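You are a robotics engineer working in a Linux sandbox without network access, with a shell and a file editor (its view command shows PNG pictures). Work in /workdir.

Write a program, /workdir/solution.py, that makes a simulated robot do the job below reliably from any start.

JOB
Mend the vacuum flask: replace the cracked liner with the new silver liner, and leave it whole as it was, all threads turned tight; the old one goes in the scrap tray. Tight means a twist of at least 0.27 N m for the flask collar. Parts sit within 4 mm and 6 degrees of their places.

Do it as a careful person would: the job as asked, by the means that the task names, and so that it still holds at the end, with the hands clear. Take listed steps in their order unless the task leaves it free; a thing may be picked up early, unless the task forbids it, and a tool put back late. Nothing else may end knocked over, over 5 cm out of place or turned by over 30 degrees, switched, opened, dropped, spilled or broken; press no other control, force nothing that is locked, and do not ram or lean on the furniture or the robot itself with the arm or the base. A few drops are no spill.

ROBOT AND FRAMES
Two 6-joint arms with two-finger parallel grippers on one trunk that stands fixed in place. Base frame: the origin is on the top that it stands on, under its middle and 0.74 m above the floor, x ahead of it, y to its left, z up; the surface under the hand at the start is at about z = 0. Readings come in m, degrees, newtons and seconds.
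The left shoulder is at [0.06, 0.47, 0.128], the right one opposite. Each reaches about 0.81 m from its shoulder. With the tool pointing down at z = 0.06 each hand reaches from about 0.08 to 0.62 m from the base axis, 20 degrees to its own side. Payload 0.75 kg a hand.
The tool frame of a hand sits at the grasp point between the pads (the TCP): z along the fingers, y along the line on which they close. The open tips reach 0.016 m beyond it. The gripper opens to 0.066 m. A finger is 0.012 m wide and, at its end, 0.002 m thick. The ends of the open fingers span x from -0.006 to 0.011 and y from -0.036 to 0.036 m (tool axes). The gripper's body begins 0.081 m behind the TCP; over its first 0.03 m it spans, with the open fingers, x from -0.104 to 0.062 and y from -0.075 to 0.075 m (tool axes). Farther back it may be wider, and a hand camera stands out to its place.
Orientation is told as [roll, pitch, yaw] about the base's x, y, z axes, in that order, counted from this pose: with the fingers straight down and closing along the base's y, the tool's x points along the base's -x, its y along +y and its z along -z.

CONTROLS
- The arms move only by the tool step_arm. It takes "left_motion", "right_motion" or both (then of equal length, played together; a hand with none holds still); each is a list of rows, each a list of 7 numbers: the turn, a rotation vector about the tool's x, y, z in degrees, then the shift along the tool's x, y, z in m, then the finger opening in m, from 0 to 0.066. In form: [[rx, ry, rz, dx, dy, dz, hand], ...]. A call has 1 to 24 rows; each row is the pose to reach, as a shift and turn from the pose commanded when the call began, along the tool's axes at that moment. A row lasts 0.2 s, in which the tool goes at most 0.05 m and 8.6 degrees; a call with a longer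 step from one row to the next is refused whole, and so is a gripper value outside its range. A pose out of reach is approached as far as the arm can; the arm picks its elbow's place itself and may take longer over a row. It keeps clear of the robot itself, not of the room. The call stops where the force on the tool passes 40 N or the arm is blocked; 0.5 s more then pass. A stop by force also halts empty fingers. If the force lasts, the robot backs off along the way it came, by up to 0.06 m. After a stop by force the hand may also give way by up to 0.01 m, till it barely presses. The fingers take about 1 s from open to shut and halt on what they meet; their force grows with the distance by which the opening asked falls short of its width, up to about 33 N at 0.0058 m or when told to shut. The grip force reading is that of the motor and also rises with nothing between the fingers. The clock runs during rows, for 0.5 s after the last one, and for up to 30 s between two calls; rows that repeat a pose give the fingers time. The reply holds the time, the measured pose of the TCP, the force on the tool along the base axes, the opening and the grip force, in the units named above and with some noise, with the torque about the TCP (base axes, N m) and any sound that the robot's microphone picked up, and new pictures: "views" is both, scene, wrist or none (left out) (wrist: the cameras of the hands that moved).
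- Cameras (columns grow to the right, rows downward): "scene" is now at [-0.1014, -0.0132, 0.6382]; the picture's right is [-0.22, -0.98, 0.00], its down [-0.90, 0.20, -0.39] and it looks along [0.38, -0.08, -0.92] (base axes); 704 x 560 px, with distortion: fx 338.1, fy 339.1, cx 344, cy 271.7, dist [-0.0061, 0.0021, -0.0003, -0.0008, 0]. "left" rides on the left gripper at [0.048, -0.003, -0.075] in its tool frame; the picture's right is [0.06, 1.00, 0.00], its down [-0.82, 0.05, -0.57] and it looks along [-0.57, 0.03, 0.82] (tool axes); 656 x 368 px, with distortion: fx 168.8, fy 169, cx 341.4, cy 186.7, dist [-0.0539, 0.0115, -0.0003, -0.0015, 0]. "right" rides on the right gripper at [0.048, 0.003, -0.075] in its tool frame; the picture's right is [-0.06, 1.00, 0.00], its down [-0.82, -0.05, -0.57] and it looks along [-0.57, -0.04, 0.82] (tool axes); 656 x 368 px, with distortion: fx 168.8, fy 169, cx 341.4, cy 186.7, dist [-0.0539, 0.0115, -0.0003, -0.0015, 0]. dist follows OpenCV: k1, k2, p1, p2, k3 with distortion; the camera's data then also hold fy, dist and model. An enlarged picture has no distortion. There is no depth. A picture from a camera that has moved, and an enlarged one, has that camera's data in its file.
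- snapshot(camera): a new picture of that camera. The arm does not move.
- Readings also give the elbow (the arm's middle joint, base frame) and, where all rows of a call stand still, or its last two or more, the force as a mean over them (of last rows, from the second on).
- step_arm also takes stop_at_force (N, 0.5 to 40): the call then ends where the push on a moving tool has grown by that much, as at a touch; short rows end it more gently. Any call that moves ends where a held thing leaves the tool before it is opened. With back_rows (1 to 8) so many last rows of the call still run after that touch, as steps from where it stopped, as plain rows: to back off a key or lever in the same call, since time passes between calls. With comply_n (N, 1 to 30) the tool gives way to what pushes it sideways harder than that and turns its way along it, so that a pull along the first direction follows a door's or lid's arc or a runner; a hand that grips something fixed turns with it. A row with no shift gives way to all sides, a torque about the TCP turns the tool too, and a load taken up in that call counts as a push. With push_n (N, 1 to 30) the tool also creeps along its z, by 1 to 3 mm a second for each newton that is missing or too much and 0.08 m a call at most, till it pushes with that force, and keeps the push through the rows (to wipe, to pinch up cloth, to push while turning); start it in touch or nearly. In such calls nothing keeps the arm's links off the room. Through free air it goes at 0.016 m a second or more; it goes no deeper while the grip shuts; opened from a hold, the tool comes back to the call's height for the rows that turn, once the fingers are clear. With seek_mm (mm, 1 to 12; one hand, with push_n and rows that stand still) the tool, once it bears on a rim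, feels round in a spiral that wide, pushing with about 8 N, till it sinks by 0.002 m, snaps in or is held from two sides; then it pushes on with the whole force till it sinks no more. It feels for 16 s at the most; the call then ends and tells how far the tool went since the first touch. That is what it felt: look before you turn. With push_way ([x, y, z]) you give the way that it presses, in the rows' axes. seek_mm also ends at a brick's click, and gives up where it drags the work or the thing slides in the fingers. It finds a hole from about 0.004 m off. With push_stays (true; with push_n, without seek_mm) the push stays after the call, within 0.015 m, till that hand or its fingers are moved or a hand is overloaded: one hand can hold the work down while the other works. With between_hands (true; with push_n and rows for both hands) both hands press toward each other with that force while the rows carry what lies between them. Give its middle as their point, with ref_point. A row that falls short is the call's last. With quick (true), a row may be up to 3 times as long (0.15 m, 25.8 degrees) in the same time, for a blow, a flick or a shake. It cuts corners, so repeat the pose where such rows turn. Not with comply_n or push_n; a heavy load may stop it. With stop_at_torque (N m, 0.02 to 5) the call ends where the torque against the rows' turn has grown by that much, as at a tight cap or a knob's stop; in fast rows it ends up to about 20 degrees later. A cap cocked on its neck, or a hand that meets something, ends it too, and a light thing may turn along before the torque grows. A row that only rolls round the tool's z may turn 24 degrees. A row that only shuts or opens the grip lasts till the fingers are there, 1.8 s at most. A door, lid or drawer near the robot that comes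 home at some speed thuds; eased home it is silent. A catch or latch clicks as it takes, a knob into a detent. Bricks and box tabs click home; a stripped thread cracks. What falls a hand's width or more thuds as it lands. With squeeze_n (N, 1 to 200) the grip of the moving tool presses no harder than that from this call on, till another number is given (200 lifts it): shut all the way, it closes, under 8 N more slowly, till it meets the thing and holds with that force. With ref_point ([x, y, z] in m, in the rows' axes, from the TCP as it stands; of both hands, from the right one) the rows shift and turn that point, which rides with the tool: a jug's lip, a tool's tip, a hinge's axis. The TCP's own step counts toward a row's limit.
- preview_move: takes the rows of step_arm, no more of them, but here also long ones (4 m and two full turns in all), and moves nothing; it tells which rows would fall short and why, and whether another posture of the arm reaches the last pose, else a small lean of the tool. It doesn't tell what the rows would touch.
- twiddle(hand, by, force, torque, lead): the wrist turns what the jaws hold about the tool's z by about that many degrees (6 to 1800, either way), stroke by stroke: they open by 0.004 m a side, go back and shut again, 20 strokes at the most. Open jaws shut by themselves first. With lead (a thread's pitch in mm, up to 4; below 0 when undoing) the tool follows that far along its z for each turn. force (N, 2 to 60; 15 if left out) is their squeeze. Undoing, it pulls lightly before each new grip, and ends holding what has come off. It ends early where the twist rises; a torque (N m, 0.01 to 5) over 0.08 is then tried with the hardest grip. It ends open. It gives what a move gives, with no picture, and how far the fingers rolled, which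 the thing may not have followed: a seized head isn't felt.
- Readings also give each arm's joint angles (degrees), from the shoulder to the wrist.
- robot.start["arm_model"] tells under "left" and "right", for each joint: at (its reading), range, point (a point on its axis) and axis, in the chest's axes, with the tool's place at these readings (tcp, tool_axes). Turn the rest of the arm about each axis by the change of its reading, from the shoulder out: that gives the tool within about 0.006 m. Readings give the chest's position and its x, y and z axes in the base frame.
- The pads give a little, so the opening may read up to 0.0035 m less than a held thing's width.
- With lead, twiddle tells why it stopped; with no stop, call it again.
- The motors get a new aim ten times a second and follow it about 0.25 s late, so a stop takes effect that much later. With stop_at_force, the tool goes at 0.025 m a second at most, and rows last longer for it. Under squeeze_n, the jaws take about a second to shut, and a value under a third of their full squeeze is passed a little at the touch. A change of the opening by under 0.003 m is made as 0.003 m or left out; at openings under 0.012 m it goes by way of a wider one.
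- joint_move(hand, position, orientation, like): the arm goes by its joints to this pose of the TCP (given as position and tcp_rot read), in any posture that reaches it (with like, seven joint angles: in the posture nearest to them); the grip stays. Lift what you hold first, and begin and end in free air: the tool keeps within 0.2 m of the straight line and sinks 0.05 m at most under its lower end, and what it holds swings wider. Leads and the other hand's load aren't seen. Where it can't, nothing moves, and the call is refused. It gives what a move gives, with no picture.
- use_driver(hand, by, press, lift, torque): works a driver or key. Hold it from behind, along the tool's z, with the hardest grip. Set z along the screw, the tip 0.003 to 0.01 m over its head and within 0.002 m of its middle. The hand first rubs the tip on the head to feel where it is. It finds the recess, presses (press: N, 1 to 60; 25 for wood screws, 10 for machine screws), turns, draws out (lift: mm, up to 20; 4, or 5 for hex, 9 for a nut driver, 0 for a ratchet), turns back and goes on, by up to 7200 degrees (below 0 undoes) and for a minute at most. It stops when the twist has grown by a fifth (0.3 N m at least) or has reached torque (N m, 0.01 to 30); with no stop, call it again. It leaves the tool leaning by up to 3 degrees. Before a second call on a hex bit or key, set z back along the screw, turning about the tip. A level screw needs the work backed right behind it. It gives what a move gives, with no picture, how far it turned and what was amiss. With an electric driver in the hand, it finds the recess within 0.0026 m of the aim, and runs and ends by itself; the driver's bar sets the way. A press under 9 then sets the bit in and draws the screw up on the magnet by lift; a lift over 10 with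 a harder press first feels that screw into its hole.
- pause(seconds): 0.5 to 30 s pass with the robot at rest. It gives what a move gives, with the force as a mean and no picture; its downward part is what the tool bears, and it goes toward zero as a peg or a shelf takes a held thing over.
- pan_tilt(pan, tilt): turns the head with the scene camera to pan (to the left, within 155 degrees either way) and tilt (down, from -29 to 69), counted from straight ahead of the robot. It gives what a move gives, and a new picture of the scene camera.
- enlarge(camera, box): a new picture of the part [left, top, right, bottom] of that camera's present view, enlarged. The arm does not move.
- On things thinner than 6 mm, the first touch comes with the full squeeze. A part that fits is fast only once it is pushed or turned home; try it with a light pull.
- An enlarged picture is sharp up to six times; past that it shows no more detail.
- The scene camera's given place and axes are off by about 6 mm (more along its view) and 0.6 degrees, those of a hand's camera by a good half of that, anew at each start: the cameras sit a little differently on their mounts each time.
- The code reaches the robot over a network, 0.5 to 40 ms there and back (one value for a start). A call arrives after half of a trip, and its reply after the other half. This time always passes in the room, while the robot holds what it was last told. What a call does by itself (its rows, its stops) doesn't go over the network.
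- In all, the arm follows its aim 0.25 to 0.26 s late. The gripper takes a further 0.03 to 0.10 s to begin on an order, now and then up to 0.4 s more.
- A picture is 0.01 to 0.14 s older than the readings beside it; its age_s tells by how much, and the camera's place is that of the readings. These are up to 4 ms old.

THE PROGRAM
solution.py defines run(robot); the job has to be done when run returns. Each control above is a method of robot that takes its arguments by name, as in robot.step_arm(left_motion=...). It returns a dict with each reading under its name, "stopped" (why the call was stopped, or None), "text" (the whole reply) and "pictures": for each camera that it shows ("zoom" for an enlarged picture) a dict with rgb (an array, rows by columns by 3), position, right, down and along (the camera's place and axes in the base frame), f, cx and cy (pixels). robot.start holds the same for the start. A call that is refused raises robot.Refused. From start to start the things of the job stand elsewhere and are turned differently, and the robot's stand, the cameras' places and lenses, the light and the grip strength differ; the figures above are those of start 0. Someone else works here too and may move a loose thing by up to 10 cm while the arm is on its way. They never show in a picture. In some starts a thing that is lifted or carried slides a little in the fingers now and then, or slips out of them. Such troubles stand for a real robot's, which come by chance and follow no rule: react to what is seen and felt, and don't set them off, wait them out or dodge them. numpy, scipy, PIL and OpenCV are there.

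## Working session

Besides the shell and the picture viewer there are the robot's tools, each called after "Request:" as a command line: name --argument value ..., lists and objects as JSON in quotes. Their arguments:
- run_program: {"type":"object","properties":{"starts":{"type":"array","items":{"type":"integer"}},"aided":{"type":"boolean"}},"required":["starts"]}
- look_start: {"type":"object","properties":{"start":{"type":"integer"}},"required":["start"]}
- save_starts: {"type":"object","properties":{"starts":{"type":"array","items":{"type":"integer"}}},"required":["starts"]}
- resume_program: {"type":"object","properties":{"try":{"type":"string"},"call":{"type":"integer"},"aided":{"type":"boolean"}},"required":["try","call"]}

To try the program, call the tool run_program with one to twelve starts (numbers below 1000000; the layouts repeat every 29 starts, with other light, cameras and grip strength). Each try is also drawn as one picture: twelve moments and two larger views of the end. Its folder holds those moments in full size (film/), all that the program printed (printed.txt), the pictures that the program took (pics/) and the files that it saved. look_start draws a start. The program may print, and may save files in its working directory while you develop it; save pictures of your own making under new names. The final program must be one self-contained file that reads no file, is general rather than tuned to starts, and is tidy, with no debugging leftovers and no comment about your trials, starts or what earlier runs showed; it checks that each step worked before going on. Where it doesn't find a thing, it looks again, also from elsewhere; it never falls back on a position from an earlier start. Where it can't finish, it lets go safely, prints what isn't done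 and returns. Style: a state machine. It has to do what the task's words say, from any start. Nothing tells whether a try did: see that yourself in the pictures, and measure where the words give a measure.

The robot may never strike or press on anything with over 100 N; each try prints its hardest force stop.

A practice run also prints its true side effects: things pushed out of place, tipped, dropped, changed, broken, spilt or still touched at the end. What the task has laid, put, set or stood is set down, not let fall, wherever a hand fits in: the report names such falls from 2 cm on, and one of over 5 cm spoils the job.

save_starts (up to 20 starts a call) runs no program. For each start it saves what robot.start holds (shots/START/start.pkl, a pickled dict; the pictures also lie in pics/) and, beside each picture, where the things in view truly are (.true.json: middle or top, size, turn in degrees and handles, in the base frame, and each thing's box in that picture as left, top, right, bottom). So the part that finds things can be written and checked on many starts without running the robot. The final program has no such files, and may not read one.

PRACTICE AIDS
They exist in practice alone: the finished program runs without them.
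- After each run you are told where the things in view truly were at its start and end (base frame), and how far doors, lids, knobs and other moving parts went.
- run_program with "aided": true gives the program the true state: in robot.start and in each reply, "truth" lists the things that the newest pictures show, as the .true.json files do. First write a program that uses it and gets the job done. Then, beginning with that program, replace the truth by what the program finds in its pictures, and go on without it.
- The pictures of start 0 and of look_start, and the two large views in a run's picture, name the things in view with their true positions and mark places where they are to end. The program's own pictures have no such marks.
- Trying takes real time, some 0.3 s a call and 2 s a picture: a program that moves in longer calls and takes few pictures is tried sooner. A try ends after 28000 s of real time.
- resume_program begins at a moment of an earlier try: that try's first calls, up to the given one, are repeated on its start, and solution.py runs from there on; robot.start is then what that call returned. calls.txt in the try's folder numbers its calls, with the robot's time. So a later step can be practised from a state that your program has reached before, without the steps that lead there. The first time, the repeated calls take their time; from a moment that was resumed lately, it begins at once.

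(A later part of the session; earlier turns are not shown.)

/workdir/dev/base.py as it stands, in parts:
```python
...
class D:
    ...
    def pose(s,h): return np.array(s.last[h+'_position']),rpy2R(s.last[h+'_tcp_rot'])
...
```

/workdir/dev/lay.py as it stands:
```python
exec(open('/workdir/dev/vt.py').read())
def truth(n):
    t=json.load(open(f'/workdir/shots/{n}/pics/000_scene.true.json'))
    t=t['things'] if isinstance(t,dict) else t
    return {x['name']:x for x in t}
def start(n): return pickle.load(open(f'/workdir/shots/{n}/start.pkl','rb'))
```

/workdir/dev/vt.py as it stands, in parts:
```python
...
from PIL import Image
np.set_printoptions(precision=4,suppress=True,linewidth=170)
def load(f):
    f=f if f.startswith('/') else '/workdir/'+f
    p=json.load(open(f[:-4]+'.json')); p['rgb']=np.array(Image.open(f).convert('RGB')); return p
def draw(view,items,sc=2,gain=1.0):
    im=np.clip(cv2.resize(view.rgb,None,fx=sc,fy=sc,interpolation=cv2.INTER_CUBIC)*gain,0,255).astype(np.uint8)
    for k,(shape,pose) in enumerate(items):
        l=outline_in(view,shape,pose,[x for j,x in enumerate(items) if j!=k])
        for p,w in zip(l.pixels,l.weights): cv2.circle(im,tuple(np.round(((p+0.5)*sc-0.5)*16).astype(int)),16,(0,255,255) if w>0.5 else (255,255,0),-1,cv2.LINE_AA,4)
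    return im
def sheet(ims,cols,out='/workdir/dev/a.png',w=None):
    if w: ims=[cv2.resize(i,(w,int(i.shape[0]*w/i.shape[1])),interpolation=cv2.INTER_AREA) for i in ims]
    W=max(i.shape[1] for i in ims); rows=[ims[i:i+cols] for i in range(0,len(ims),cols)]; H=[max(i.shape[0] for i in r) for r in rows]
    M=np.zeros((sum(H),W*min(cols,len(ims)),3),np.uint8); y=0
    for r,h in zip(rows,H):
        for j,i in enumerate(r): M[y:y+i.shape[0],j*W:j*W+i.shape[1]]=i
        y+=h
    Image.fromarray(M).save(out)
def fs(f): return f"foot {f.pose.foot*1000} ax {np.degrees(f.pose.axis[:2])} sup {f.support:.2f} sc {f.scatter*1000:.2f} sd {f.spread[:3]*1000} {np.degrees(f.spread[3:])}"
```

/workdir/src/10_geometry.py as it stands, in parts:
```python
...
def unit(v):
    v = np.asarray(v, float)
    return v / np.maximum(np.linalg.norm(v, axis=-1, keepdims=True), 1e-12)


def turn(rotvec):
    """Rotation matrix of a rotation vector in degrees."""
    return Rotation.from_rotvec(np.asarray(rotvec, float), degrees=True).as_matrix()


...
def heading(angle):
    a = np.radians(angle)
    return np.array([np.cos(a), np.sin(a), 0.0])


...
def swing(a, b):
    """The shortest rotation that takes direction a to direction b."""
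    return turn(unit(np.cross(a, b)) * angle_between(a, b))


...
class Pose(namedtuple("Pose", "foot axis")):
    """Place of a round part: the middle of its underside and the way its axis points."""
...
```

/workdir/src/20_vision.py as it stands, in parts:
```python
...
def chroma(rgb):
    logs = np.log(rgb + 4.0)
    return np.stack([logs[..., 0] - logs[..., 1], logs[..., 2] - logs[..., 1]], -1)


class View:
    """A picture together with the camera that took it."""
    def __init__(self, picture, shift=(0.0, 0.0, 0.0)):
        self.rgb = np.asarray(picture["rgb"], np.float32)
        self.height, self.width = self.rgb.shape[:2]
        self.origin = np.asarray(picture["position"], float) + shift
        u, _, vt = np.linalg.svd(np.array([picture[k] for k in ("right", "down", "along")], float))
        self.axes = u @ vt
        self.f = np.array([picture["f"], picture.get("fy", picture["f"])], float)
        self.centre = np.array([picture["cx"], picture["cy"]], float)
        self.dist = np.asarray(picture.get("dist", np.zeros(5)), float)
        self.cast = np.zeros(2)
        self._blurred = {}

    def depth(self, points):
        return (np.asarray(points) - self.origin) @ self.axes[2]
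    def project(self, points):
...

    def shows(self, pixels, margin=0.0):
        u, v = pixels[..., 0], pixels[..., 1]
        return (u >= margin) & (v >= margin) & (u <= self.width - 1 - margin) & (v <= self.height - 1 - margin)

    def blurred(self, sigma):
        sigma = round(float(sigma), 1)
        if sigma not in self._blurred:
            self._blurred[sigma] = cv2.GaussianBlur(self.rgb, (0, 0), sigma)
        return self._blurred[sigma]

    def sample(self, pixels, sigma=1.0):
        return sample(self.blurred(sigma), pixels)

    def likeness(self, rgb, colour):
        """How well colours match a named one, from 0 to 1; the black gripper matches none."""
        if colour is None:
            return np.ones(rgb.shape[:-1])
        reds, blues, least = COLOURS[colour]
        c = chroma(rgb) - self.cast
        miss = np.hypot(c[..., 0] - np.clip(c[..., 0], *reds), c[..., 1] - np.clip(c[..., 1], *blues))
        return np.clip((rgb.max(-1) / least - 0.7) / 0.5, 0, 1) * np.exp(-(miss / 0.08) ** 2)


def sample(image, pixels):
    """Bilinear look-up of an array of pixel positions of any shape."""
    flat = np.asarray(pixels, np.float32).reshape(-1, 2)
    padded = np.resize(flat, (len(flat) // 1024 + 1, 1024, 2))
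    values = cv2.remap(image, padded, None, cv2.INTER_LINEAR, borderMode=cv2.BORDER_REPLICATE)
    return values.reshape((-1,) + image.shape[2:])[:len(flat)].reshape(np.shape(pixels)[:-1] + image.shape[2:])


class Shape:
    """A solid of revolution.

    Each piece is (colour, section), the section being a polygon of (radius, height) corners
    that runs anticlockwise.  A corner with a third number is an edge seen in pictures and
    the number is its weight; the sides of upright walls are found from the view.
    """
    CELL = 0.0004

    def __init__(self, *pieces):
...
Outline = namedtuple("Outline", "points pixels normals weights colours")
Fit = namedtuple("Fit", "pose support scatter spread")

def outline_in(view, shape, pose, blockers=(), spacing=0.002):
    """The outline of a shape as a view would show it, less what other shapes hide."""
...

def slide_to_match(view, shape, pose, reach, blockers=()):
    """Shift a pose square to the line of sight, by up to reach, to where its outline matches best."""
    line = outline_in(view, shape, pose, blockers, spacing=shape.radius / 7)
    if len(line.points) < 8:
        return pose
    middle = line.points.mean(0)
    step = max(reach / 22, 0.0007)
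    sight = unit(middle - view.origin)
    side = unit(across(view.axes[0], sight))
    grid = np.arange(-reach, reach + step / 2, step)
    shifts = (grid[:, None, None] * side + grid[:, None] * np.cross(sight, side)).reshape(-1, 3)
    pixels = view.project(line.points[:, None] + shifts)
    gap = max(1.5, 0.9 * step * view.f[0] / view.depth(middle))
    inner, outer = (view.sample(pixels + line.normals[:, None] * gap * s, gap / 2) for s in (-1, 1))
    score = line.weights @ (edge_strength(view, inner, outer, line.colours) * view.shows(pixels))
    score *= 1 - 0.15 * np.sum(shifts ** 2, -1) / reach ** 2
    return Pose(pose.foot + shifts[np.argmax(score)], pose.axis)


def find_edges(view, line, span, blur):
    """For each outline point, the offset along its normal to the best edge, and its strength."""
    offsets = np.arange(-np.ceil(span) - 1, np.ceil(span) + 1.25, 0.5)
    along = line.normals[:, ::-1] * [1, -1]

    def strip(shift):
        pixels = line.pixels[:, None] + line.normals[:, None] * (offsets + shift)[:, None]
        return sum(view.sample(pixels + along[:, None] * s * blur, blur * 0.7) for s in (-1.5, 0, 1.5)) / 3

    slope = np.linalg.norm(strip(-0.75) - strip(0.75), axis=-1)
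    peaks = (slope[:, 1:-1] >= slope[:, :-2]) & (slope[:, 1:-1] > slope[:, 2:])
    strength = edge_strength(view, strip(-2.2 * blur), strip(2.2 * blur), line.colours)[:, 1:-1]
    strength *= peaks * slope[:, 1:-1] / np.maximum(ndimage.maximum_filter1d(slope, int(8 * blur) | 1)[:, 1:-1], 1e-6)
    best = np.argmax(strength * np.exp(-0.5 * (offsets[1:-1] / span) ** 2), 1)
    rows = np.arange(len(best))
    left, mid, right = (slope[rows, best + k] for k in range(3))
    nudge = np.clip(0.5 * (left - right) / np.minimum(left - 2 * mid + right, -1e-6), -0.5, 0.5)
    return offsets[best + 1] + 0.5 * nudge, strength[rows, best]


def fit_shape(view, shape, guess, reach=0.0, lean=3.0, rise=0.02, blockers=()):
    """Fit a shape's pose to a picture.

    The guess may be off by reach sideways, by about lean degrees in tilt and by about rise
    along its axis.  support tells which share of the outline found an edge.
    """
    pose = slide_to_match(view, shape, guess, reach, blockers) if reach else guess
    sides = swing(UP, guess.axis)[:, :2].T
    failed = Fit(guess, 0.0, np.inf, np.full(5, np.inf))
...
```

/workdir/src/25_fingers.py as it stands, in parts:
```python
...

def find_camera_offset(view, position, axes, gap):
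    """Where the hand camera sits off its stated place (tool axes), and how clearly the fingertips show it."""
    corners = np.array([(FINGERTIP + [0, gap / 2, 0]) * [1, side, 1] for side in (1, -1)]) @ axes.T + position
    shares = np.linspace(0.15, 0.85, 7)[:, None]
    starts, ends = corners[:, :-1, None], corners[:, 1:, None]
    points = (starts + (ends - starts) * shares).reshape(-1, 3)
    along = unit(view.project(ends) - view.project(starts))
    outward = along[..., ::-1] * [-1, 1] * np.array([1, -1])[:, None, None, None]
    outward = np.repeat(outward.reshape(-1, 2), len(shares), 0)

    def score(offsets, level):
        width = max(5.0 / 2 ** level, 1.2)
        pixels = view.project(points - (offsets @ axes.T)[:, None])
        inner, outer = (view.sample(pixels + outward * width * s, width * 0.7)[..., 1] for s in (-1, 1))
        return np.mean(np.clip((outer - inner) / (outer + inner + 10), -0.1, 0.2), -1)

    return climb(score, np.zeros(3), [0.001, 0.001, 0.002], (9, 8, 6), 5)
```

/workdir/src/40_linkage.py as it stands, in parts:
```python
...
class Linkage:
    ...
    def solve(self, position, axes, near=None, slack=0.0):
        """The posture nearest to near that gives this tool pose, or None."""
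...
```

View /workdir/dev/a.png

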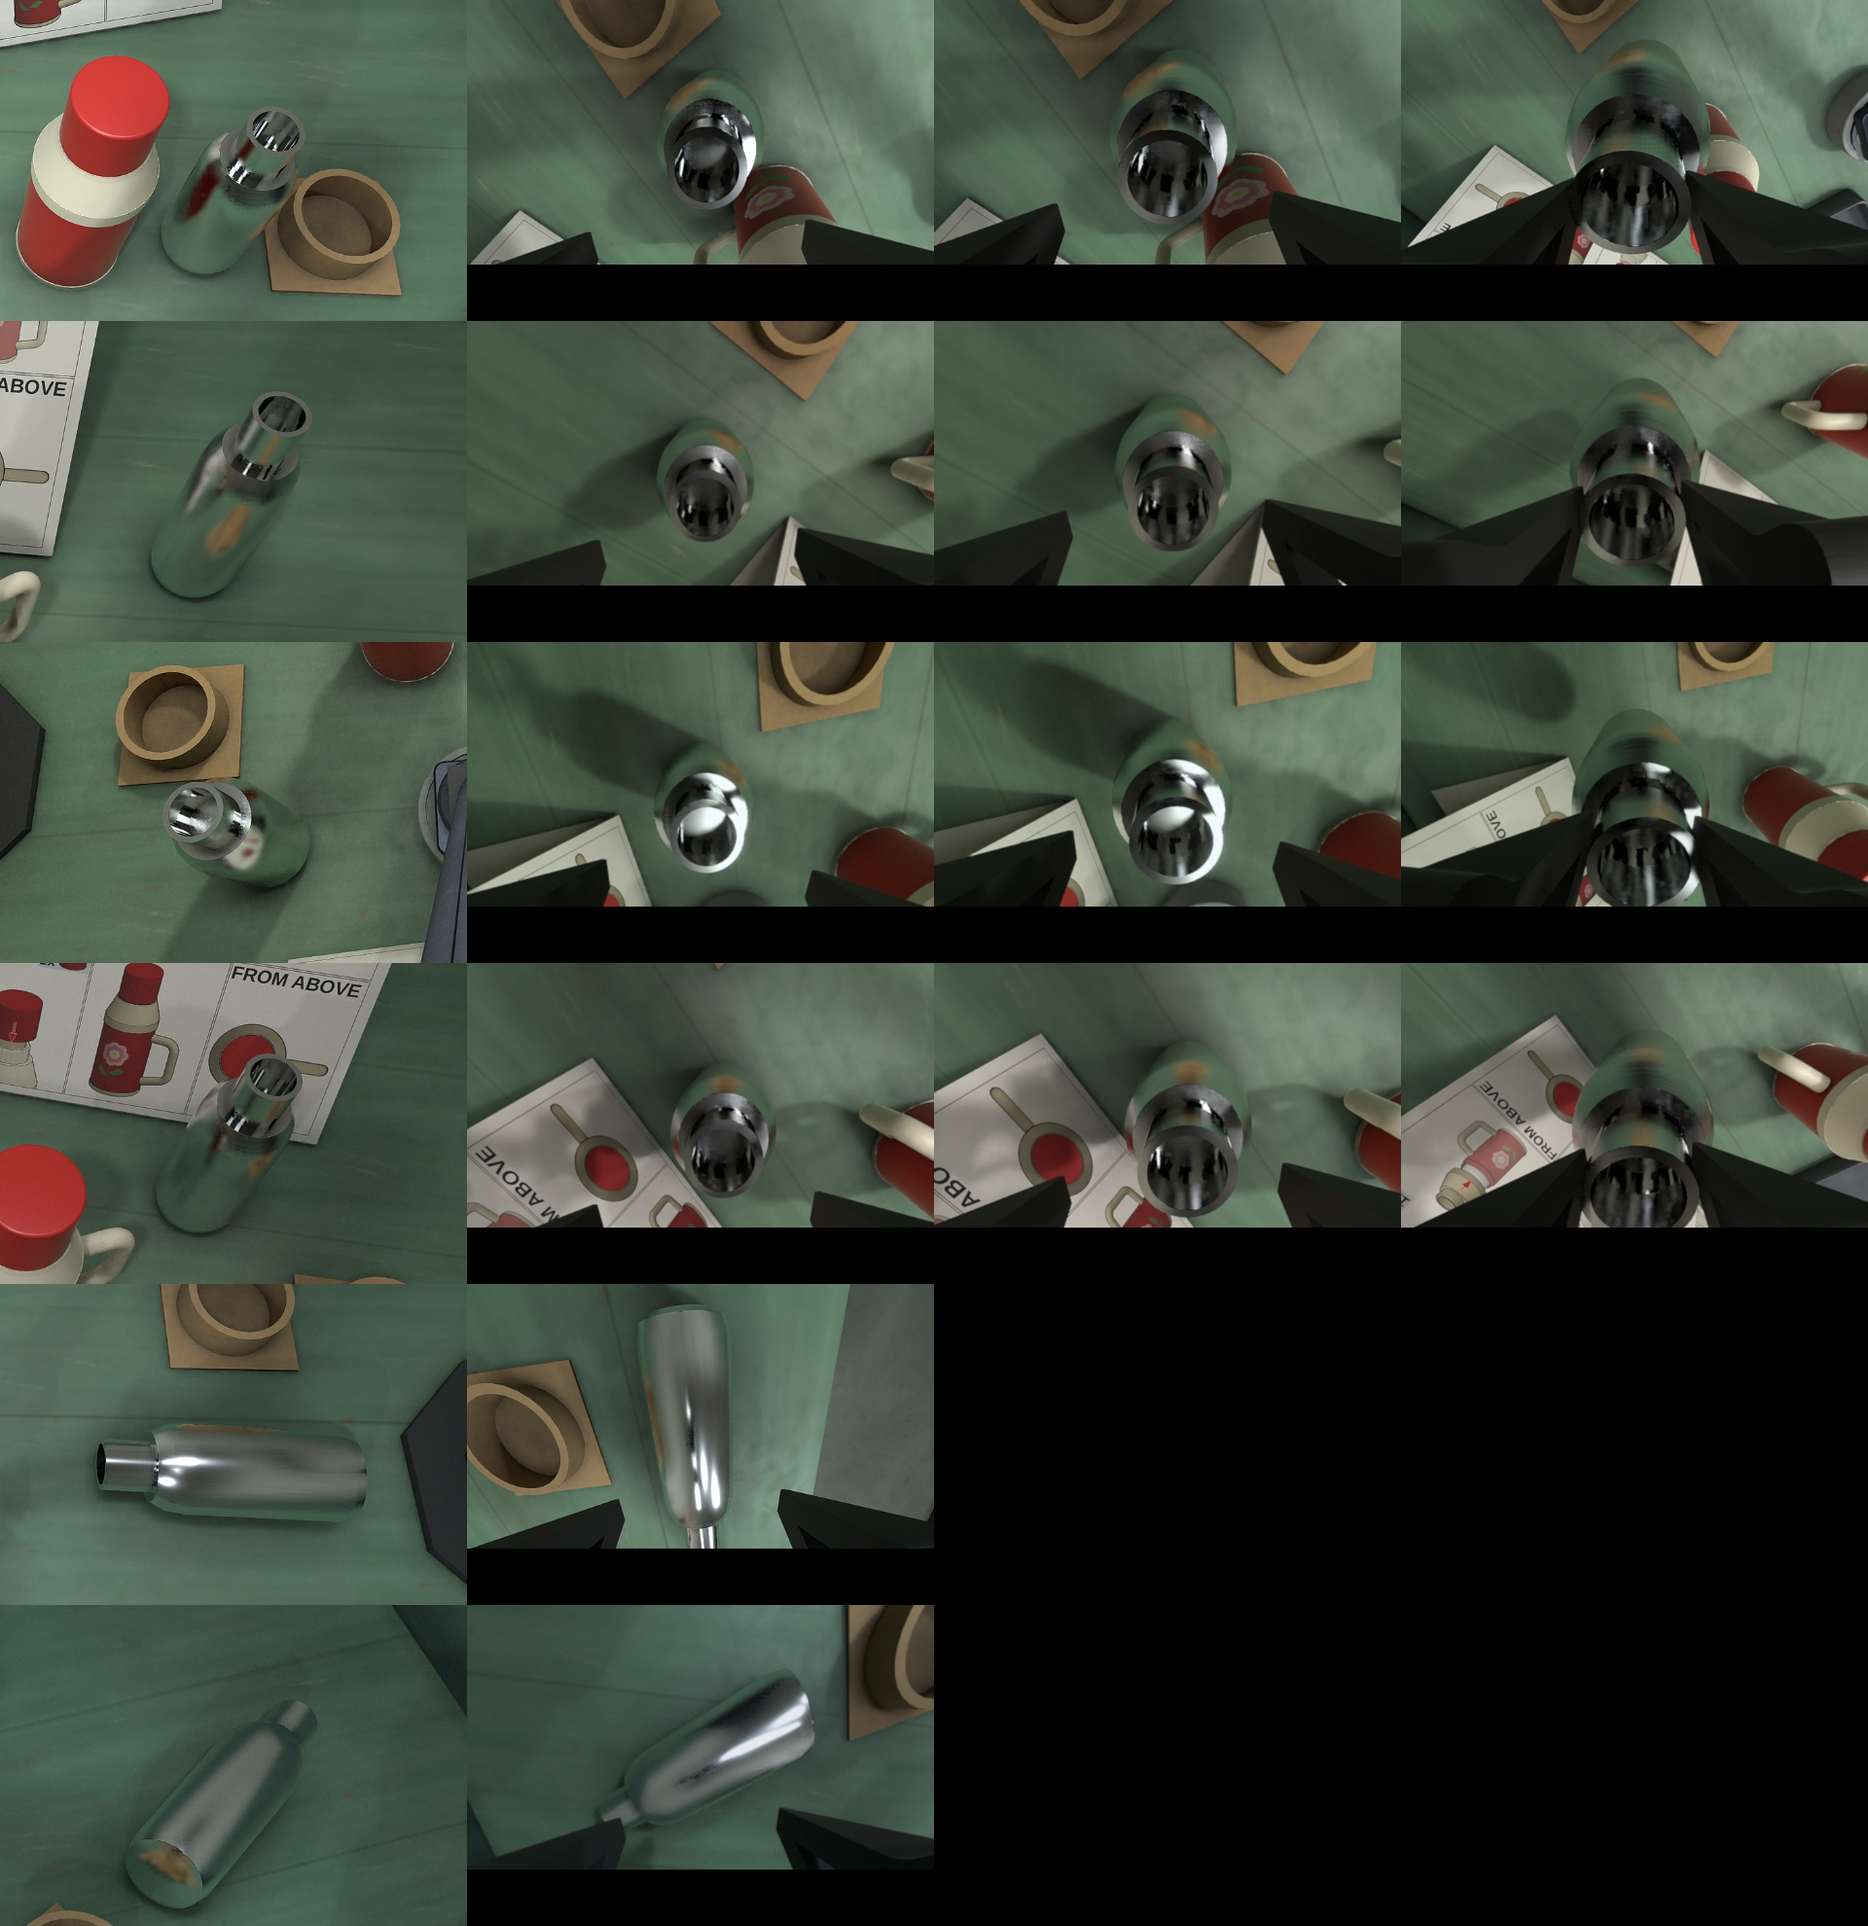

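```bash
cd /workdir; cat > dev/t4.py <<'E'
exec(open('/workdir/dev/lay.py').read())
from scipy.spatial.transform import Rotation as Rot
rng=np.random.default_rng(0)
ims=[]
for n in (1,8,12,17,2,16):
    L=pickle.load(open(f'/workdir/runs/027_start{n}/log.pkl','rb'))
    T=L['T']['new silver liner'] if 'new silver liner' in L['T'] else L['T']
    for k in ('scene','above','near','held'):
        if k not in L: ims.append(np.zeros((100,480,3),np.uint8)); continue
        v=View(L[k]['pic']); c=np.array(T['centre'])
        if n in(2,16):
            ax=np.array([-.035,1,0]) if n==2 else heading(34-90); ax=unit(ax); g=Pose(c-ax*0.088,ax)
        else: g=Pose(c-UP*0.088,UP)
        if k=='held': g=Pose(np.array(L[k]['p'])-UP*0.166,UP)
        res=[]
        for t in range(5):
            gg=Pose(g.foot+rng.normal(0,0.007 if k!='held' else 0.002,3),unit(g.axis+rng.normal(0,0.03,3)))
            f=fit_shape(v,NEW_LINER,gg,reach=0.025 if k!='held' else 0.008,rise=0.01); res.append(f)
        tops=np.array([f.pose.at(0.166) for f in res]); axs=np.array([f.pose.axis for f in res])
        b=max(res,key=lambda f:f.support)
        print(n,k,'top',(b.pose.at(.166)-g.at(.166))*1000,'sd',tops.std(0)*1000,'ax',np.degrees(b.pose.axis-g.axis).round(1),'sd',np.degrees(axs.std(0)).round(1),'sup',[round(f.support,2) for f in res])
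        im=draw(v,[(NEW_LINER,b.pose)],1,1.4); ims.append(cv2.resize(im,(480,int(480*im.shape[0]/im.shape[1])),interpolation=cv2.INTER_AREA)[:330])
sheet(ims,4)
E
sed -i 's/precision=4/precision=1/' dev/vt.py; python3 dev/t4.py
```

```text
1 scene top [  1.8  -2.9 -12.3] sd [1.5 0.4 0.8] ax [-0.3 -0.1 -0. ] sd [0.9 0.4 0. ] sup [0.86, 0.5, 0.85, 0.75, 0.85]
1 above top [-2.2  0.1  1.3] sd [1.9 3.7 4.9] ax [ 1.3 -1.5 -0. ] sd [1.9 2.2 0.1] sup [0.6, 0.51, 0.46, 0.49, 0.61]
1 near top [-4.2 -6.5  0.8] sd [1.2 3.7 5.6] ax [ 1.5  0.4 -0. ] sd [2.6 1.5 0.1] sup [0.66, 0.61, 0.56, 0.62, 0.66]
1 held top [-1.3 -4.8 -7.8] sd [5.2 5.5 4.2] ax [ 3.6  0.7 -0.1] sd [2.3 0.6 0. ] sup [0.21, 0.39, 0.45, 0.88, 0.32]
8 scene top [4.6 3.4 2.2] sd [1.9 0.3 2.5] ax [-0.7  0.1 -0. ] sd [0.8 0.5 0. ] sup [0.73, 0.73, 0.42, 0.67, 0.73]
8 above top [-0.5  2.5 -8.2] sd [ 3.5  0.9 12.2] ax [-0.8 -0.7 -0. ] sd [2.4 1.2 0.2] sup [0.95, 0.56, 0.6, 0.66, 0.71]
8 near top [-1.3  1.7 -8.1] sd [3.1 2.3 7.8] ax [-3.1 -0.6 -0.1] sd [2.5 0.5 0.1] sup [0.31, 0.46, 0.43, 0.42, 0.66]
8 held top [-4.7 -7.3 -7.3] sd [6.1 4.9 2.4] ax [-2.2 -3.9 -0.2] sd [3.3 2.  0.1] sup [0.37, 0.34, 0.28, 0.34, 0.42]
12 scene top [-1.  -0.7 -4.9] sd [0.4 6.8 6.8] ax [-1.1 -1.4 -0. ] sd [0.1 2.8 0.1] sup [0.86, 0.46, 0.41, 0.86, 0.85]
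12 above top [ 4.5 -3.1 -1. ] sd [0.8 1.3 6.6] ax [-1.6  1.6 -0. ] sd [1. 1. 0.] sup [0.8, 0.64, 0.58, 0.59, 0.75]
12 near top [ 4.1 -3.  -0.8] sd [3.8 2.3 3.4] ax [-0.6  0.6 -0. ] sd [2.4 0.7 0.2] sup [0.31, 0.74, 0.84, 0.51, 0.75]
12 held top [ 3.6 -3.4 -7.7] sd [4.1 1.4 2.8] ax [-0.5  0.  -0. ] sd [1.8 0.6 0. ] sup [0.67, 0.49, 0.64, 0.34, 0.82]
17 scene top [ 11.3   1.3 -13.5] sd [0.1 0.  0.1] ax [ 0.4  0.4 -0. ] sd [0. 0. 0.] sup [0.8, 0.8, 0.8, 0.8, 0.8]
17 above top [ -7.3   8.1 -10.7] sd [4.7 4.3 3.4] ax [ 2.2 -2.7 -0.1] sd [1.7 1.6 0. ] sup [0.46, 0.39, 0.72, 0.44, 0.48]
17 near top [-5.7  6.6  6.4] sd [5.4 5.6 6.6] ax [ 2.  -2.4 -0.1] sd [1.2 3.6 0.1] sup [0.34, 0.37, 0.4, 0.91, 0.29]
17 held top [ 0.9  3.8 -3.4] sd [2.4 6.9 2.4] ax [ 1.8 -1.8 -0.1] sd [2.8 2.7 0.3] sup [0.28, 0.78, 0.59, 0.34, 0.27]
2 scene top [ 7.6  3.1 -4.1] sd [2.  1.  5.8] ax [3.5 0.  0.1] sd [1.9 0.2 2.4] sup [0.71, 0.4, 0.43, 0.64, 0.71]
2 above top [ 5.2  4.2 -1.7] sd [2.2 0.9 6.7] ax [1.7 0.  0.9] sd [0.9 0.1 2. ] sup [0.6, 0.63, 0.49, 0.69, 0.65]
16 scene top [-1.6  3.8 -1.2] sd [0. 0. 0.] ax [-0.3 -0.2 -0.4] sd [0. 0. 0.] sup [0.76, 0.76, 0.76, 0.77, 0.76]
16 above top [-2.4 -5.3  1.1] sd [0.9 1.8 8.9] ax [-1.2 -0.8  0.9] sd [0.4 0.2 2.4] sup [0.43, 0.72, 0.72, 0.65, 0.64]
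```

```bash
cd /workdir; cp src/20_vision.py dev/20_vision_old.py; python3 - <<'E'
s=open('src/20_vision.py').read()

s=s.replace('''        self.cast = np.zeros(2)
        self._blurred = {}
''','''        self.cast = np.zeros(2)
        self.hidden = np.zeros((self.height, self.width), np.float32)
        self._made = {}
''')
a=s.index("    def shows(self"); b=s.index("    def likeness(self")
s=s[:a]+'''    def shows(self, pixels, margin=0.0):
        u, v = pixels[..., 0], pixels[..., 1]
        inside = (u >= margin) & (v >= margin) & (u <= self.width - 1 - margin) & (v <= self.height - 1 - margin)
        return inside & (sample(self.hidden, pixels) < 0.5)

    def hide(self, points):
        """Leave out the part of the picture that a convex body with these corners covers."""
        pixels = np.clip(self.project(points), -5000, 5000).astype(np.int32)
        cv2.fillConvexPoly(self.hidden, cv2.convexHull(pixels), 1.0)

    def _once(self, key, make):
        if key not in self._made:
            self._made[key] = make()
        return self._made[key]

    def blurred(self, sigma):
        sigma = round(float(sigma), 1)
        return self._once(sigma, lambda: cv2.GaussianBlur(self.rgb, (0, 0), sigma))

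    def sample(self, pixels, sigma=1.0):
        return sample(self.blurred(sigma), pixels)

    def colour_map(self, colour):
        return self._once(("colour", colour), lambda: self.likeness(self.blurred(1.0), colour).astype(np.float32))

    def edge_map(self, sigma):
        """Thin edges as (cos, sin) of twice their direction, spread sigma pixels wide; faint ones count too."""
        def thin_edges():
            rgb = self.blurred(self.grain)
            layers = np.dstack([np.log(rgb.mean(-1) + 10), 0.8 * chroma(rgb + 6)])
            down, right = np.gradient(layers, axis=(0, 1))
            doubled = np.sum((right + 1j * down) ** 2, -1)
            slope = np.sqrt(np.abs(doubled)).astype(np.float32)
            way = np.dstack([np.cos(np.angle(doubled) / 2), np.sin(np.angle(doubled) / 2)])
            here = np.dstack(np.meshgrid(np.arange(self.width), np.arange(self.height)))
            crest = (slope >= sample(slope, here + way)) & (slope > sample(slope, here - way)) & (self.hidden == 0)
            doubled *= crest / (slope ** 2 + (2.5 * np.median(slope) + 0.002) ** 2)
            return np.dstack([doubled.real, doubled.imag]).astype(np.float32)

        return self._once(("edges", sigma), lambda: 2.5 * sigma * cv2.GaussianBlur(
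            self._once("edges", thin_edges), (0, 0), sigma))

'''+s[b:]
s=s.replace('''        self.cast = np.zeros(2)
''','''        self.cast = np.zeros(2)
        self.grain = 1.3
''')
a=s.index("def slide_to_match"); b=s.index("def find_edges")
s=s[:a]+'''def agreement(view, line, pixels, sigma):
    """How well an outline, moved to these pixels (one set or many), lies on edges of its own colour."""
    nx, ny = line.normals.T
    along = np.sum(sample(view.edge_map(sigma), pixels) * np.stack([nx * nx - ny * ny, 2 * nx * ny], -1), -1)
    along = np.clip(along, -0.3, 1.0) * view.shows(pixels)
    for colour in set(line.colours) - {None}:
        rows = line.colours == colour
        along[..., rows] *= sample(view.colour_map(colour), pixels[..., rows, :] - line.normals[rows] * (sigma + 2))
    return along @ line.weights / line.weights.sum()


def outline_slopes(view, line, pivot, frame):
    """Pixels that each outline point moves outward per metre along the frame's axes and per radian about its x, y."""
    moves = [np.broadcast_to(d, line.points.shape) for d in frame.T]
    moves += [np.cross(d, line.points - pivot) for d in frame.T[:2]]
    return np.stack([np.sum((view.project(line.points + m * 1e-4) - line.pixels) * line.normals, -1) / 1e-4
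                     for m in moves], -1)


def moved(pose, pivot, frame, change):
    rotation = turn(np.degrees(frame[:, :2] @ change[3:]))
    return Pose(pivot + rotation @ (pose.foot - pivot) + frame @ change[:3], rotation @ pose.axis)


def peaks_of(scores, count):
    """Flat indices of the highest local maxima of an array."""
    tops = np.flatnonzero(scores == ndimage.maximum_filter(scores, 3, mode="nearest"))
    return tops[np.argsort(-scores.flat[tops])[:count]]


def likely_poses(view, shape, guess, reach, rise, blockers):
    """The best matches among shifts of the guess, and the blur in pixels at which they were judged."""
    line = outline_in(view, shape, guess, blockers, spacing=shape.radius / 7)
    if len(line.points) < 8:
        return [], 0
    middle = line.points.mean(0)
    depth = view.depth(middle)
    sigma = min(BLURS, key=lambda blur: abs(np.log(blur * depth / view.f[0] / max(reach / 20, 0.0008))))
    step = 1.3 * sigma * depth / view.f[0]
    sideways, deep = (np.arange(-np.round(span / size), np.round(span / size) + 1) * size
                      for span, size in ((reach, step), (rise, step * depth / shape.radius)))
    shifts = np.stack(np.meshgrid(sideways, sideways, deep), -1)
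    shifts = shifts @ swing(UP, unit(view.origin - middle)).T
    scores = np.array([agreement(view, line, view.project(line.points + row[..., None, :]), sigma) for row in shifts])
    return [Pose(guess.foot + shifts.reshape(-1, 3)[i], guess.axis) for i in peaks_of(scores, 6)], sigma


def home_in(view, shape, pose, guess, leeway, sigma, blockers):
    """Improve a pose by random trials against ever sharper edges; gives it with its score."""
    frame, dice, score = swing(UP, guess.axis), np.random.default_rng(0), 0.0
    for blur in [b for b in BLURS if b <= sigma * 1.5]:
        line = outline_in(view, shape, pose, blockers, spacing=shape.radius / 10)
        if len(line.points) < 12:
            return 0.0, pose
        pivot = line.points.mean(0)
        slopes = outline_slopes(view, line, pivot, frame) / blur
        root = np.linalg.cholesky(np.linalg.inv(slopes.T @ slopes / len(slopes) + np.diag(4 / leeway ** 2)))
        strayed, change = straying(pose, guess, pivot, frame), np.zeros(5)
        for size in (1.0, 0.7, 0.4):
            trials = change + size * np.vstack([np.zeros(5), dice.normal(size=(90, 5))]) @ root.T
            points = (line.points + (trials[:, :3] @ frame.T)[:, None]
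                      + np.cross((trials[:, 3:] @ frame.T[:2])[:, None], line.points - pivot))
            scores = (agreement(view, line, view.project(points), blur)
                      - 0.01 * np.sum(((strayed + trials) / leeway) ** 2, -1))
            change, score = trials[np.argmax(scores)], scores.max()
        pose = moved(pose, pivot, frame, change)
    return score, pose


def straying(pose, guess, pivot, frame):
    height = np.dot(pivot - pose.foot, pose.axis)
    return np.concatenate([(pose.at(height) - guess.at(height)) @ frame, np.cross(guess.axis, pose.axis) @ frame[:, :2]])


'''+s[b:]
a=s.index("def fit_shape")
s=s[:a]+'''def fit_shape(view, shape, guess, reach=0.01, lean=3.0, rise=0.01, blockers=()):
    """Fit a shape's pose to a picture.

    The guess may be off by reach sideways, by about lean degrees in tilt and by about rise
    along its axis.  support tells which share of the outline found an edge.
    """
    leeway = np.array([reach, reach, rise, np.radians(lean), np.radians(lean)])
    starts, sigma = likely_poses(view, shape, guess, reach, 1.5 * rise, blockers)
    score, pose = max((home_in(view, shape, start, guess, leeway, sigma, blockers) for start in starts),
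                      key=lambda found: found[0], default=(0.0, guess))
    frame = swing(UP, guess.axis)
    for window in (0.0015, 0.001, 0.0007, 0.0007):
        line = outline_in(view, shape, pose, blockers, spacing=min(0.002, shape.radius / 14))
        if score <= 0 or len(line.points) < 12:
            return Fit(guess, 0.0, 0.0)
        pivot = line.points.mean(0)
        scale = view.f[0] / view.depth(pivot)
        span = max(window * scale, 1.5)
        offsets, strength = find_edges(view, line, span, max(1.0, 0.00022 * scale))
        slopes = outline_slopes(view, line, pivot, frame)
        prior, change = np.diag(1 / leeway ** 2), np.zeros(5)
        for limit in (1.5, 1.0, 0.7, 0.5):
            near = np.maximum(1 - ((offsets - slopes @ change) / max(limit * span, 1.5)) ** 2, 0) ** 2
            weights = line.weights * strength * near / max(0.0006 * scale, 1.0) ** 2
            change = np.linalg.solve(slopes.T @ (slopes * weights[:, None]) + prior,
                                     slopes.T @ (weights * offsets) - prior @ straying(pose, guess, pivot, frame))
        pose = moved(pose, pivot, frame, change)
    return Fit(pose, float(np.sum(line.weights * (strength > 0.25) * (near > 0.2)) / line.weights.sum()), float(score))
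'''
s=s.replace('Fit = namedtuple("Fit", "pose support scatter spread")','Fit = namedtuple("Fit", "pose support score")\nBLURS = (14.0, 10.0, 7.0, 5.0, 3.5, 2.4, 1.6)')
open('src/20_vision.py','w').write(s)
s=open('dev/vt.py').read()
a=s.index('def fs(f)')
s=s[:a]+'''def fs(f): return f"foot {f.pose.foot*1000} ax {np.degrees(f.pose.axis[:2])} sup {f.support:.2f} score {f.score:.2f}"
def rpy(r): return Rotation.from_euler('xyz',r,degrees=True).as_matrix()@FINGERS_DOWN
'''
open('dev/vt.py','w').write(s)
s=open('src/25_fingers.py').read()
s=s.replace('''def find_camera_offset''','''def hide_fingers(view, position, axes, gap):
    section = np.array([[10.5, -1.0, 17.5], [-3.5, -1.0, 17.5], [10.5, 3.5, 17.5], [25.0, 18.0, -35.0],
                        [20.0, -1.0, -35.0], [-12.0, -1.0, -35.0], [-12.0, 18.0, -35.0]]) / 1000
    for side in (1, -1):
        view.hide((section + [0, gap / 2, 0]) * [1, side, 1] @ axes.T + position)


def find_camera_offset''')
open('src/25_fingers.py','w').write(s)
s=open('dev/t4.py').read()
s=s.replace("        if n in(2,16):","""        if k!='scene':
            p,R=np.array(L[k]['p']),rpy(L[k]['rot'])
            if k=='above': off,q=find_camera_offset(v,p,R,L[k]['gap']); print('off',off*1000,round(q,2))
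            v=View(L[k]['pic'],R@off); hide_fingers(v,p,R,L[k]['gap'])
        t0=time.time()
        if n in(2,16):""").replace("[round(f.support,2) for f in res]","[(round(f.support,2),round(f.score,2)) for f in res],round((time.time()-t0)/5,2)").replace("im=draw(v,[(NEW_LINER,b.pose)],1,1.4);","im=draw(v,[(NEW_LINER,b.pose)],1,1.4); im[...,2]+=(v.hidden*60).astype(np.uint8);")
open('dev/t4.py','w').write(s)
E
python3 dev/t4.py
```

```text
1 scene top [  1.9  -3.  -12.5] sd [0.  0.  0.1] ax [-0.3 -0.1 -0. ] sd [0. 0. 0.] sup [(0.85, 0.75), (0.84, 0.76), (0.85, 0.77), (0.86, 0.75), (0.86, 0.77)] 0.27
off [0.2 0.9 1.8] 0.18
1 above top [-7.7 -7.1  0.3] sd [0.2 0.4 0.8] ax [ 3.3  0.7 -0.1] sd [0.8 1.1 0. ] sup [(0.92, 0.76), (0.92, 0.79), (0.8, 0.71), (0.54, 0.66), (0.92, 0.72)] 0.26
1 near top [-5.4 -6.1 -1. ] sd [0.4 0.6 1.1] ax [ 3.8 -1.5 -0.1] sd [0.8 0.4 0. ] sup [(0.69, 0.65), (0.71, 0.62), (0.69, 0.64), (0.7, 0.66), (0.73, 0.71)] 0.29
1 held top [-2.2 -4.6 -9.5] sd [2.7 0.6 1.4] ax [ 3.5  0.7 -0.1] sd [3.5 0.6 0.1] sup [(0.63, 0.52), (0.55, 0.46), (0.55, 0.45), (0.9, 0.69), (0.89, 0.7)] 0.21
8 scene top [4.6 3.4 2.2] sd [0.1 0.1 0.1] ax [-0.7  0.1 -0. ] sd [0. 0. 0.] sup [(0.73, 0.76), (0.73, 0.74), (0.73, 0.75), (0.73, 0.76), (0.73, 0.74)] 0.29
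off [-0.8 -0.6 -7.1] 0.2
8 above top [ 0.5  2.6 -1.1] sd [0.2 0.  0.2] ax [-0.8 -0.7 -0. ] sd [1.  0.2 0. ] sup [(0.95, 0.82), (0.79, 0.69), (0.95, 0.79), (0.95, 0.8), (0.95, 0.8)] 0.28
8 near top [-0.1  2.  -1.5] sd [0. 0. 0.] ax [-0.7 -0.8 -0. ] sd [0. 0. 0.] sup [(0.9, 0.83), (0.9, 0.83), (0.9, 0.81), (0.9, 0.84), (0.9, 0.84)] 0.31
8 held top [  1.3   0.1 -12.1] sd [3.1 2.9 5.2] ax [-0.3 -1.4 -0. ] sd [1.5 1.  0.1] sup [(0.88, 0.71), (0.45, 0.34), (0.87, 0.72), (0.88, 0.73), (0.56, 0.53)] 0.2
12 scene top [-1.  -0.7 -4.9] sd [0.  0.  0.1] ax [-1.1 -1.4 -0. ] sd [0. 0. 0.] sup [(0.86, 0.75), (0.86, 0.77), (0.86, 0.76), (0.86, 0.78), (0.86, 0.79)] 0.27
off [ 0.7 -3.5 -2. ] 0.19
12 above top [ 1.2 -1.7  0.9] sd [0.1 0.2 4.2] ax [-1.5  1.6 -0. ] sd [0.2 0.  0. ] sup [(0.67, 0.63), (0.8, 0.73), (0.8, 0.68), (0.8, 0.73), (0.8, 0.74)] 0.27
12 near top [ 0.9 -2.   0.7] sd [0. 0. 0.] ax [-1.8  2.  -0.1] sd [0. 0. 0.] sup [(0.74, 0.7), (0.75, 0.71), (0.75, 0.71), (0.75, 0.72), (0.77, 0.73)] 0.32
12 held top [ 0.3 -1.9 -5.8] sd [0. 0. 0.] ax [-0.5  0.  -0. ] sd [0. 0. 0.] sup [(0.86, 0.73), (0.87, 0.72), (0.86, 0.74), (0.86, 0.7), (0.86, 0.74)] 0.21
17 scene top [ 11.3   1.3 -13.4] sd [0.1 0.  0.1] ax [ 0.4  0.4 -0. ] sd [0. 0. 0.] sup [(0.79, 0.64), (0.8, 0.69), (0.8, 0.68), (0.8, 0.67), (0.8, 0.67)] 0.3
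off [ 2.5 -1.5  5.1] 0.18
17 above top [-6.9  4.4  2.1] sd [0. 0. 0.] ax [ 2.1 -2.5 -0.1] sd [0. 0. 0.] sup [(0.9, 0.73), (0.91, 0.73), (0.91, 0.74), (0.91, 0.75), (0.92, 0.74)] 0.29
17 near top [-5.8  3.6  1.4] sd [0.1 1.6 4.9] ax [ 2.  -2.4 -0.1] sd [0.2 0.7 0. ] sup [(0.91, 0.67), (0.56, 0.45), (0.91, 0.72), (0.91, 0.7), (0.55, 0.5)] 0.31
17 held top [ 0.6  0.7 -8. ] sd [0.2 4.  1. ] ax [ 1.7 -1.8 -0.1] sd [0.1 4.1 0.5] sup [(0.82, 0.71), (0.81, 0.72), (0.81, 0.71), (0.82, 0.67), (0.56, 0.38)] 0.21
2 scene top [ 7.6  3.1 -4.1] sd [0.  0.  0.1] ax [3.5 0.  0.1] sd [0. 0. 0.] sup [(0.71, 0.67), (0.7, 0.66), (0.7, 0.41), (0.71, 0.68), (0.71, 0.68)] 0.31
off [-1.9 -0.9  3.6] 0.2
2 above top [ 6.2  6.  -5.9] sd [0.  0.  0.4] ax [1.7 0.  0.5] sd [0.  0.  0.3] sup [(0.69, 0.65), (0.68, 0.65), (0.7, 0.64), (0.68, 0.64), (0.67, 0.65)] 0.24
16 scene top [-1.6  3.8 -1.2] sd [0. 0. 0.] ax [-0.3 -0.2 -0.4] sd [0. 0. 0.] sup [(0.76, 0.7), (0.76, 0.71), (0.76, 0.7), (0.76, 0.68), (0.76, 0.7)] 0.27
off [-1.7  0.2  1.1] 0.2
16 above top [-0.7 -4.8 -0.3] sd [0.2 0.1 0.5] ax [-1.2 -0.8  0.8] sd [0.  0.  0.2] sup [(0.76, 0.67), (0.72, 0.67), (0.74, 0.69), (0.75, 0.65), (0.75, 0.68)] 0.23
```

```bash
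cd /workdir; python3 - <<'E'
s=open('src/20_vision.py').read()
s=s.replace("starts, sigma = likely_poses(view, shape, guess, reach, 1.5 * rise, blockers)","starts, sigma = likely_poses(view, shape, guess, np.hypot(reach, rise), 1.5 * rise, blockers)")
s=s.replace("peaks_of(scores, 6)","peaks_of(scores, 10)")
s=s.replace("for span, size in ((reach, step), (rise, step * depth / shape.radius)))","for span, size in ((reach, step), (rise, 0.7 * step * depth / shape.radius)))")
open('src/20_vision.py','w').write(s)
E
python3 dev/t4.py | cut -c1-200 | grep -E "^(1|8|17) (near|held)"
```

```text
1 near top [-6.1 -7.6  1.5] sd [0.4 0.6 1.1] ax [ 1.4 -1.9 -0. ] sd [0.8 0.4 0. ] sup [(0.7, 0.65), (0.69, 0.64), (0.75, 0.65), (0.7, 0.66), (0.73, 0.71)] 0.47
1 held top [-2.2 -4.6 -9.5] sd [0.8 0.4 1.8] ax [ 3.5  0.7 -0.1] sd [3.7 0.7 0.1] sup [(0.69, 0.55), (0.47, 0.45), (0.56, 0.45), (0.9, 0.74), (0.9, 0.73)] 0.36
8 near top [-0.1  2.  -1.5] sd [0. 0. 0.] ax [-0.7 -0.8 -0. ] sd [0. 0. 0.] sup [(0.9, 0.83), (0.9, 0.83), (0.9, 0.82), (0.9, 0.83), (0.9, 0.83)] 0.49
8 held top [  1.3   0.  -12.1] sd [0. 0. 0.] ax [-0.3 -1.4 -0. ] sd [0. 0. 0.] sup [(0.88, 0.74), (0.87, 0.69), (0.87, 0.62), (0.88, 0.73), (0.89, 0.68)] 0.36
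17 near top [-5.8  3.6  1.4] sd [0.3 0.3 0.5] ax [ 2.  -2.4 -0.1] sd [1.3 0.7 0. ] sup [(0.91, 0.67), (0.67, 0.5), (0.91, 0.71), (0.91, 0.7), (0.91, 0.69)] 0.6
17 held top [ 0.6  0.7 -8. ] sd [0. 0. 0.] ax [ 1.6 -1.8 -0.1] sd [0. 0. 0.] sup [(0.81, 0.72), (0.81, 0.72), (0.81, 0.71), (0.81, 0.71), (0.82, 0.68)] 0.41
```

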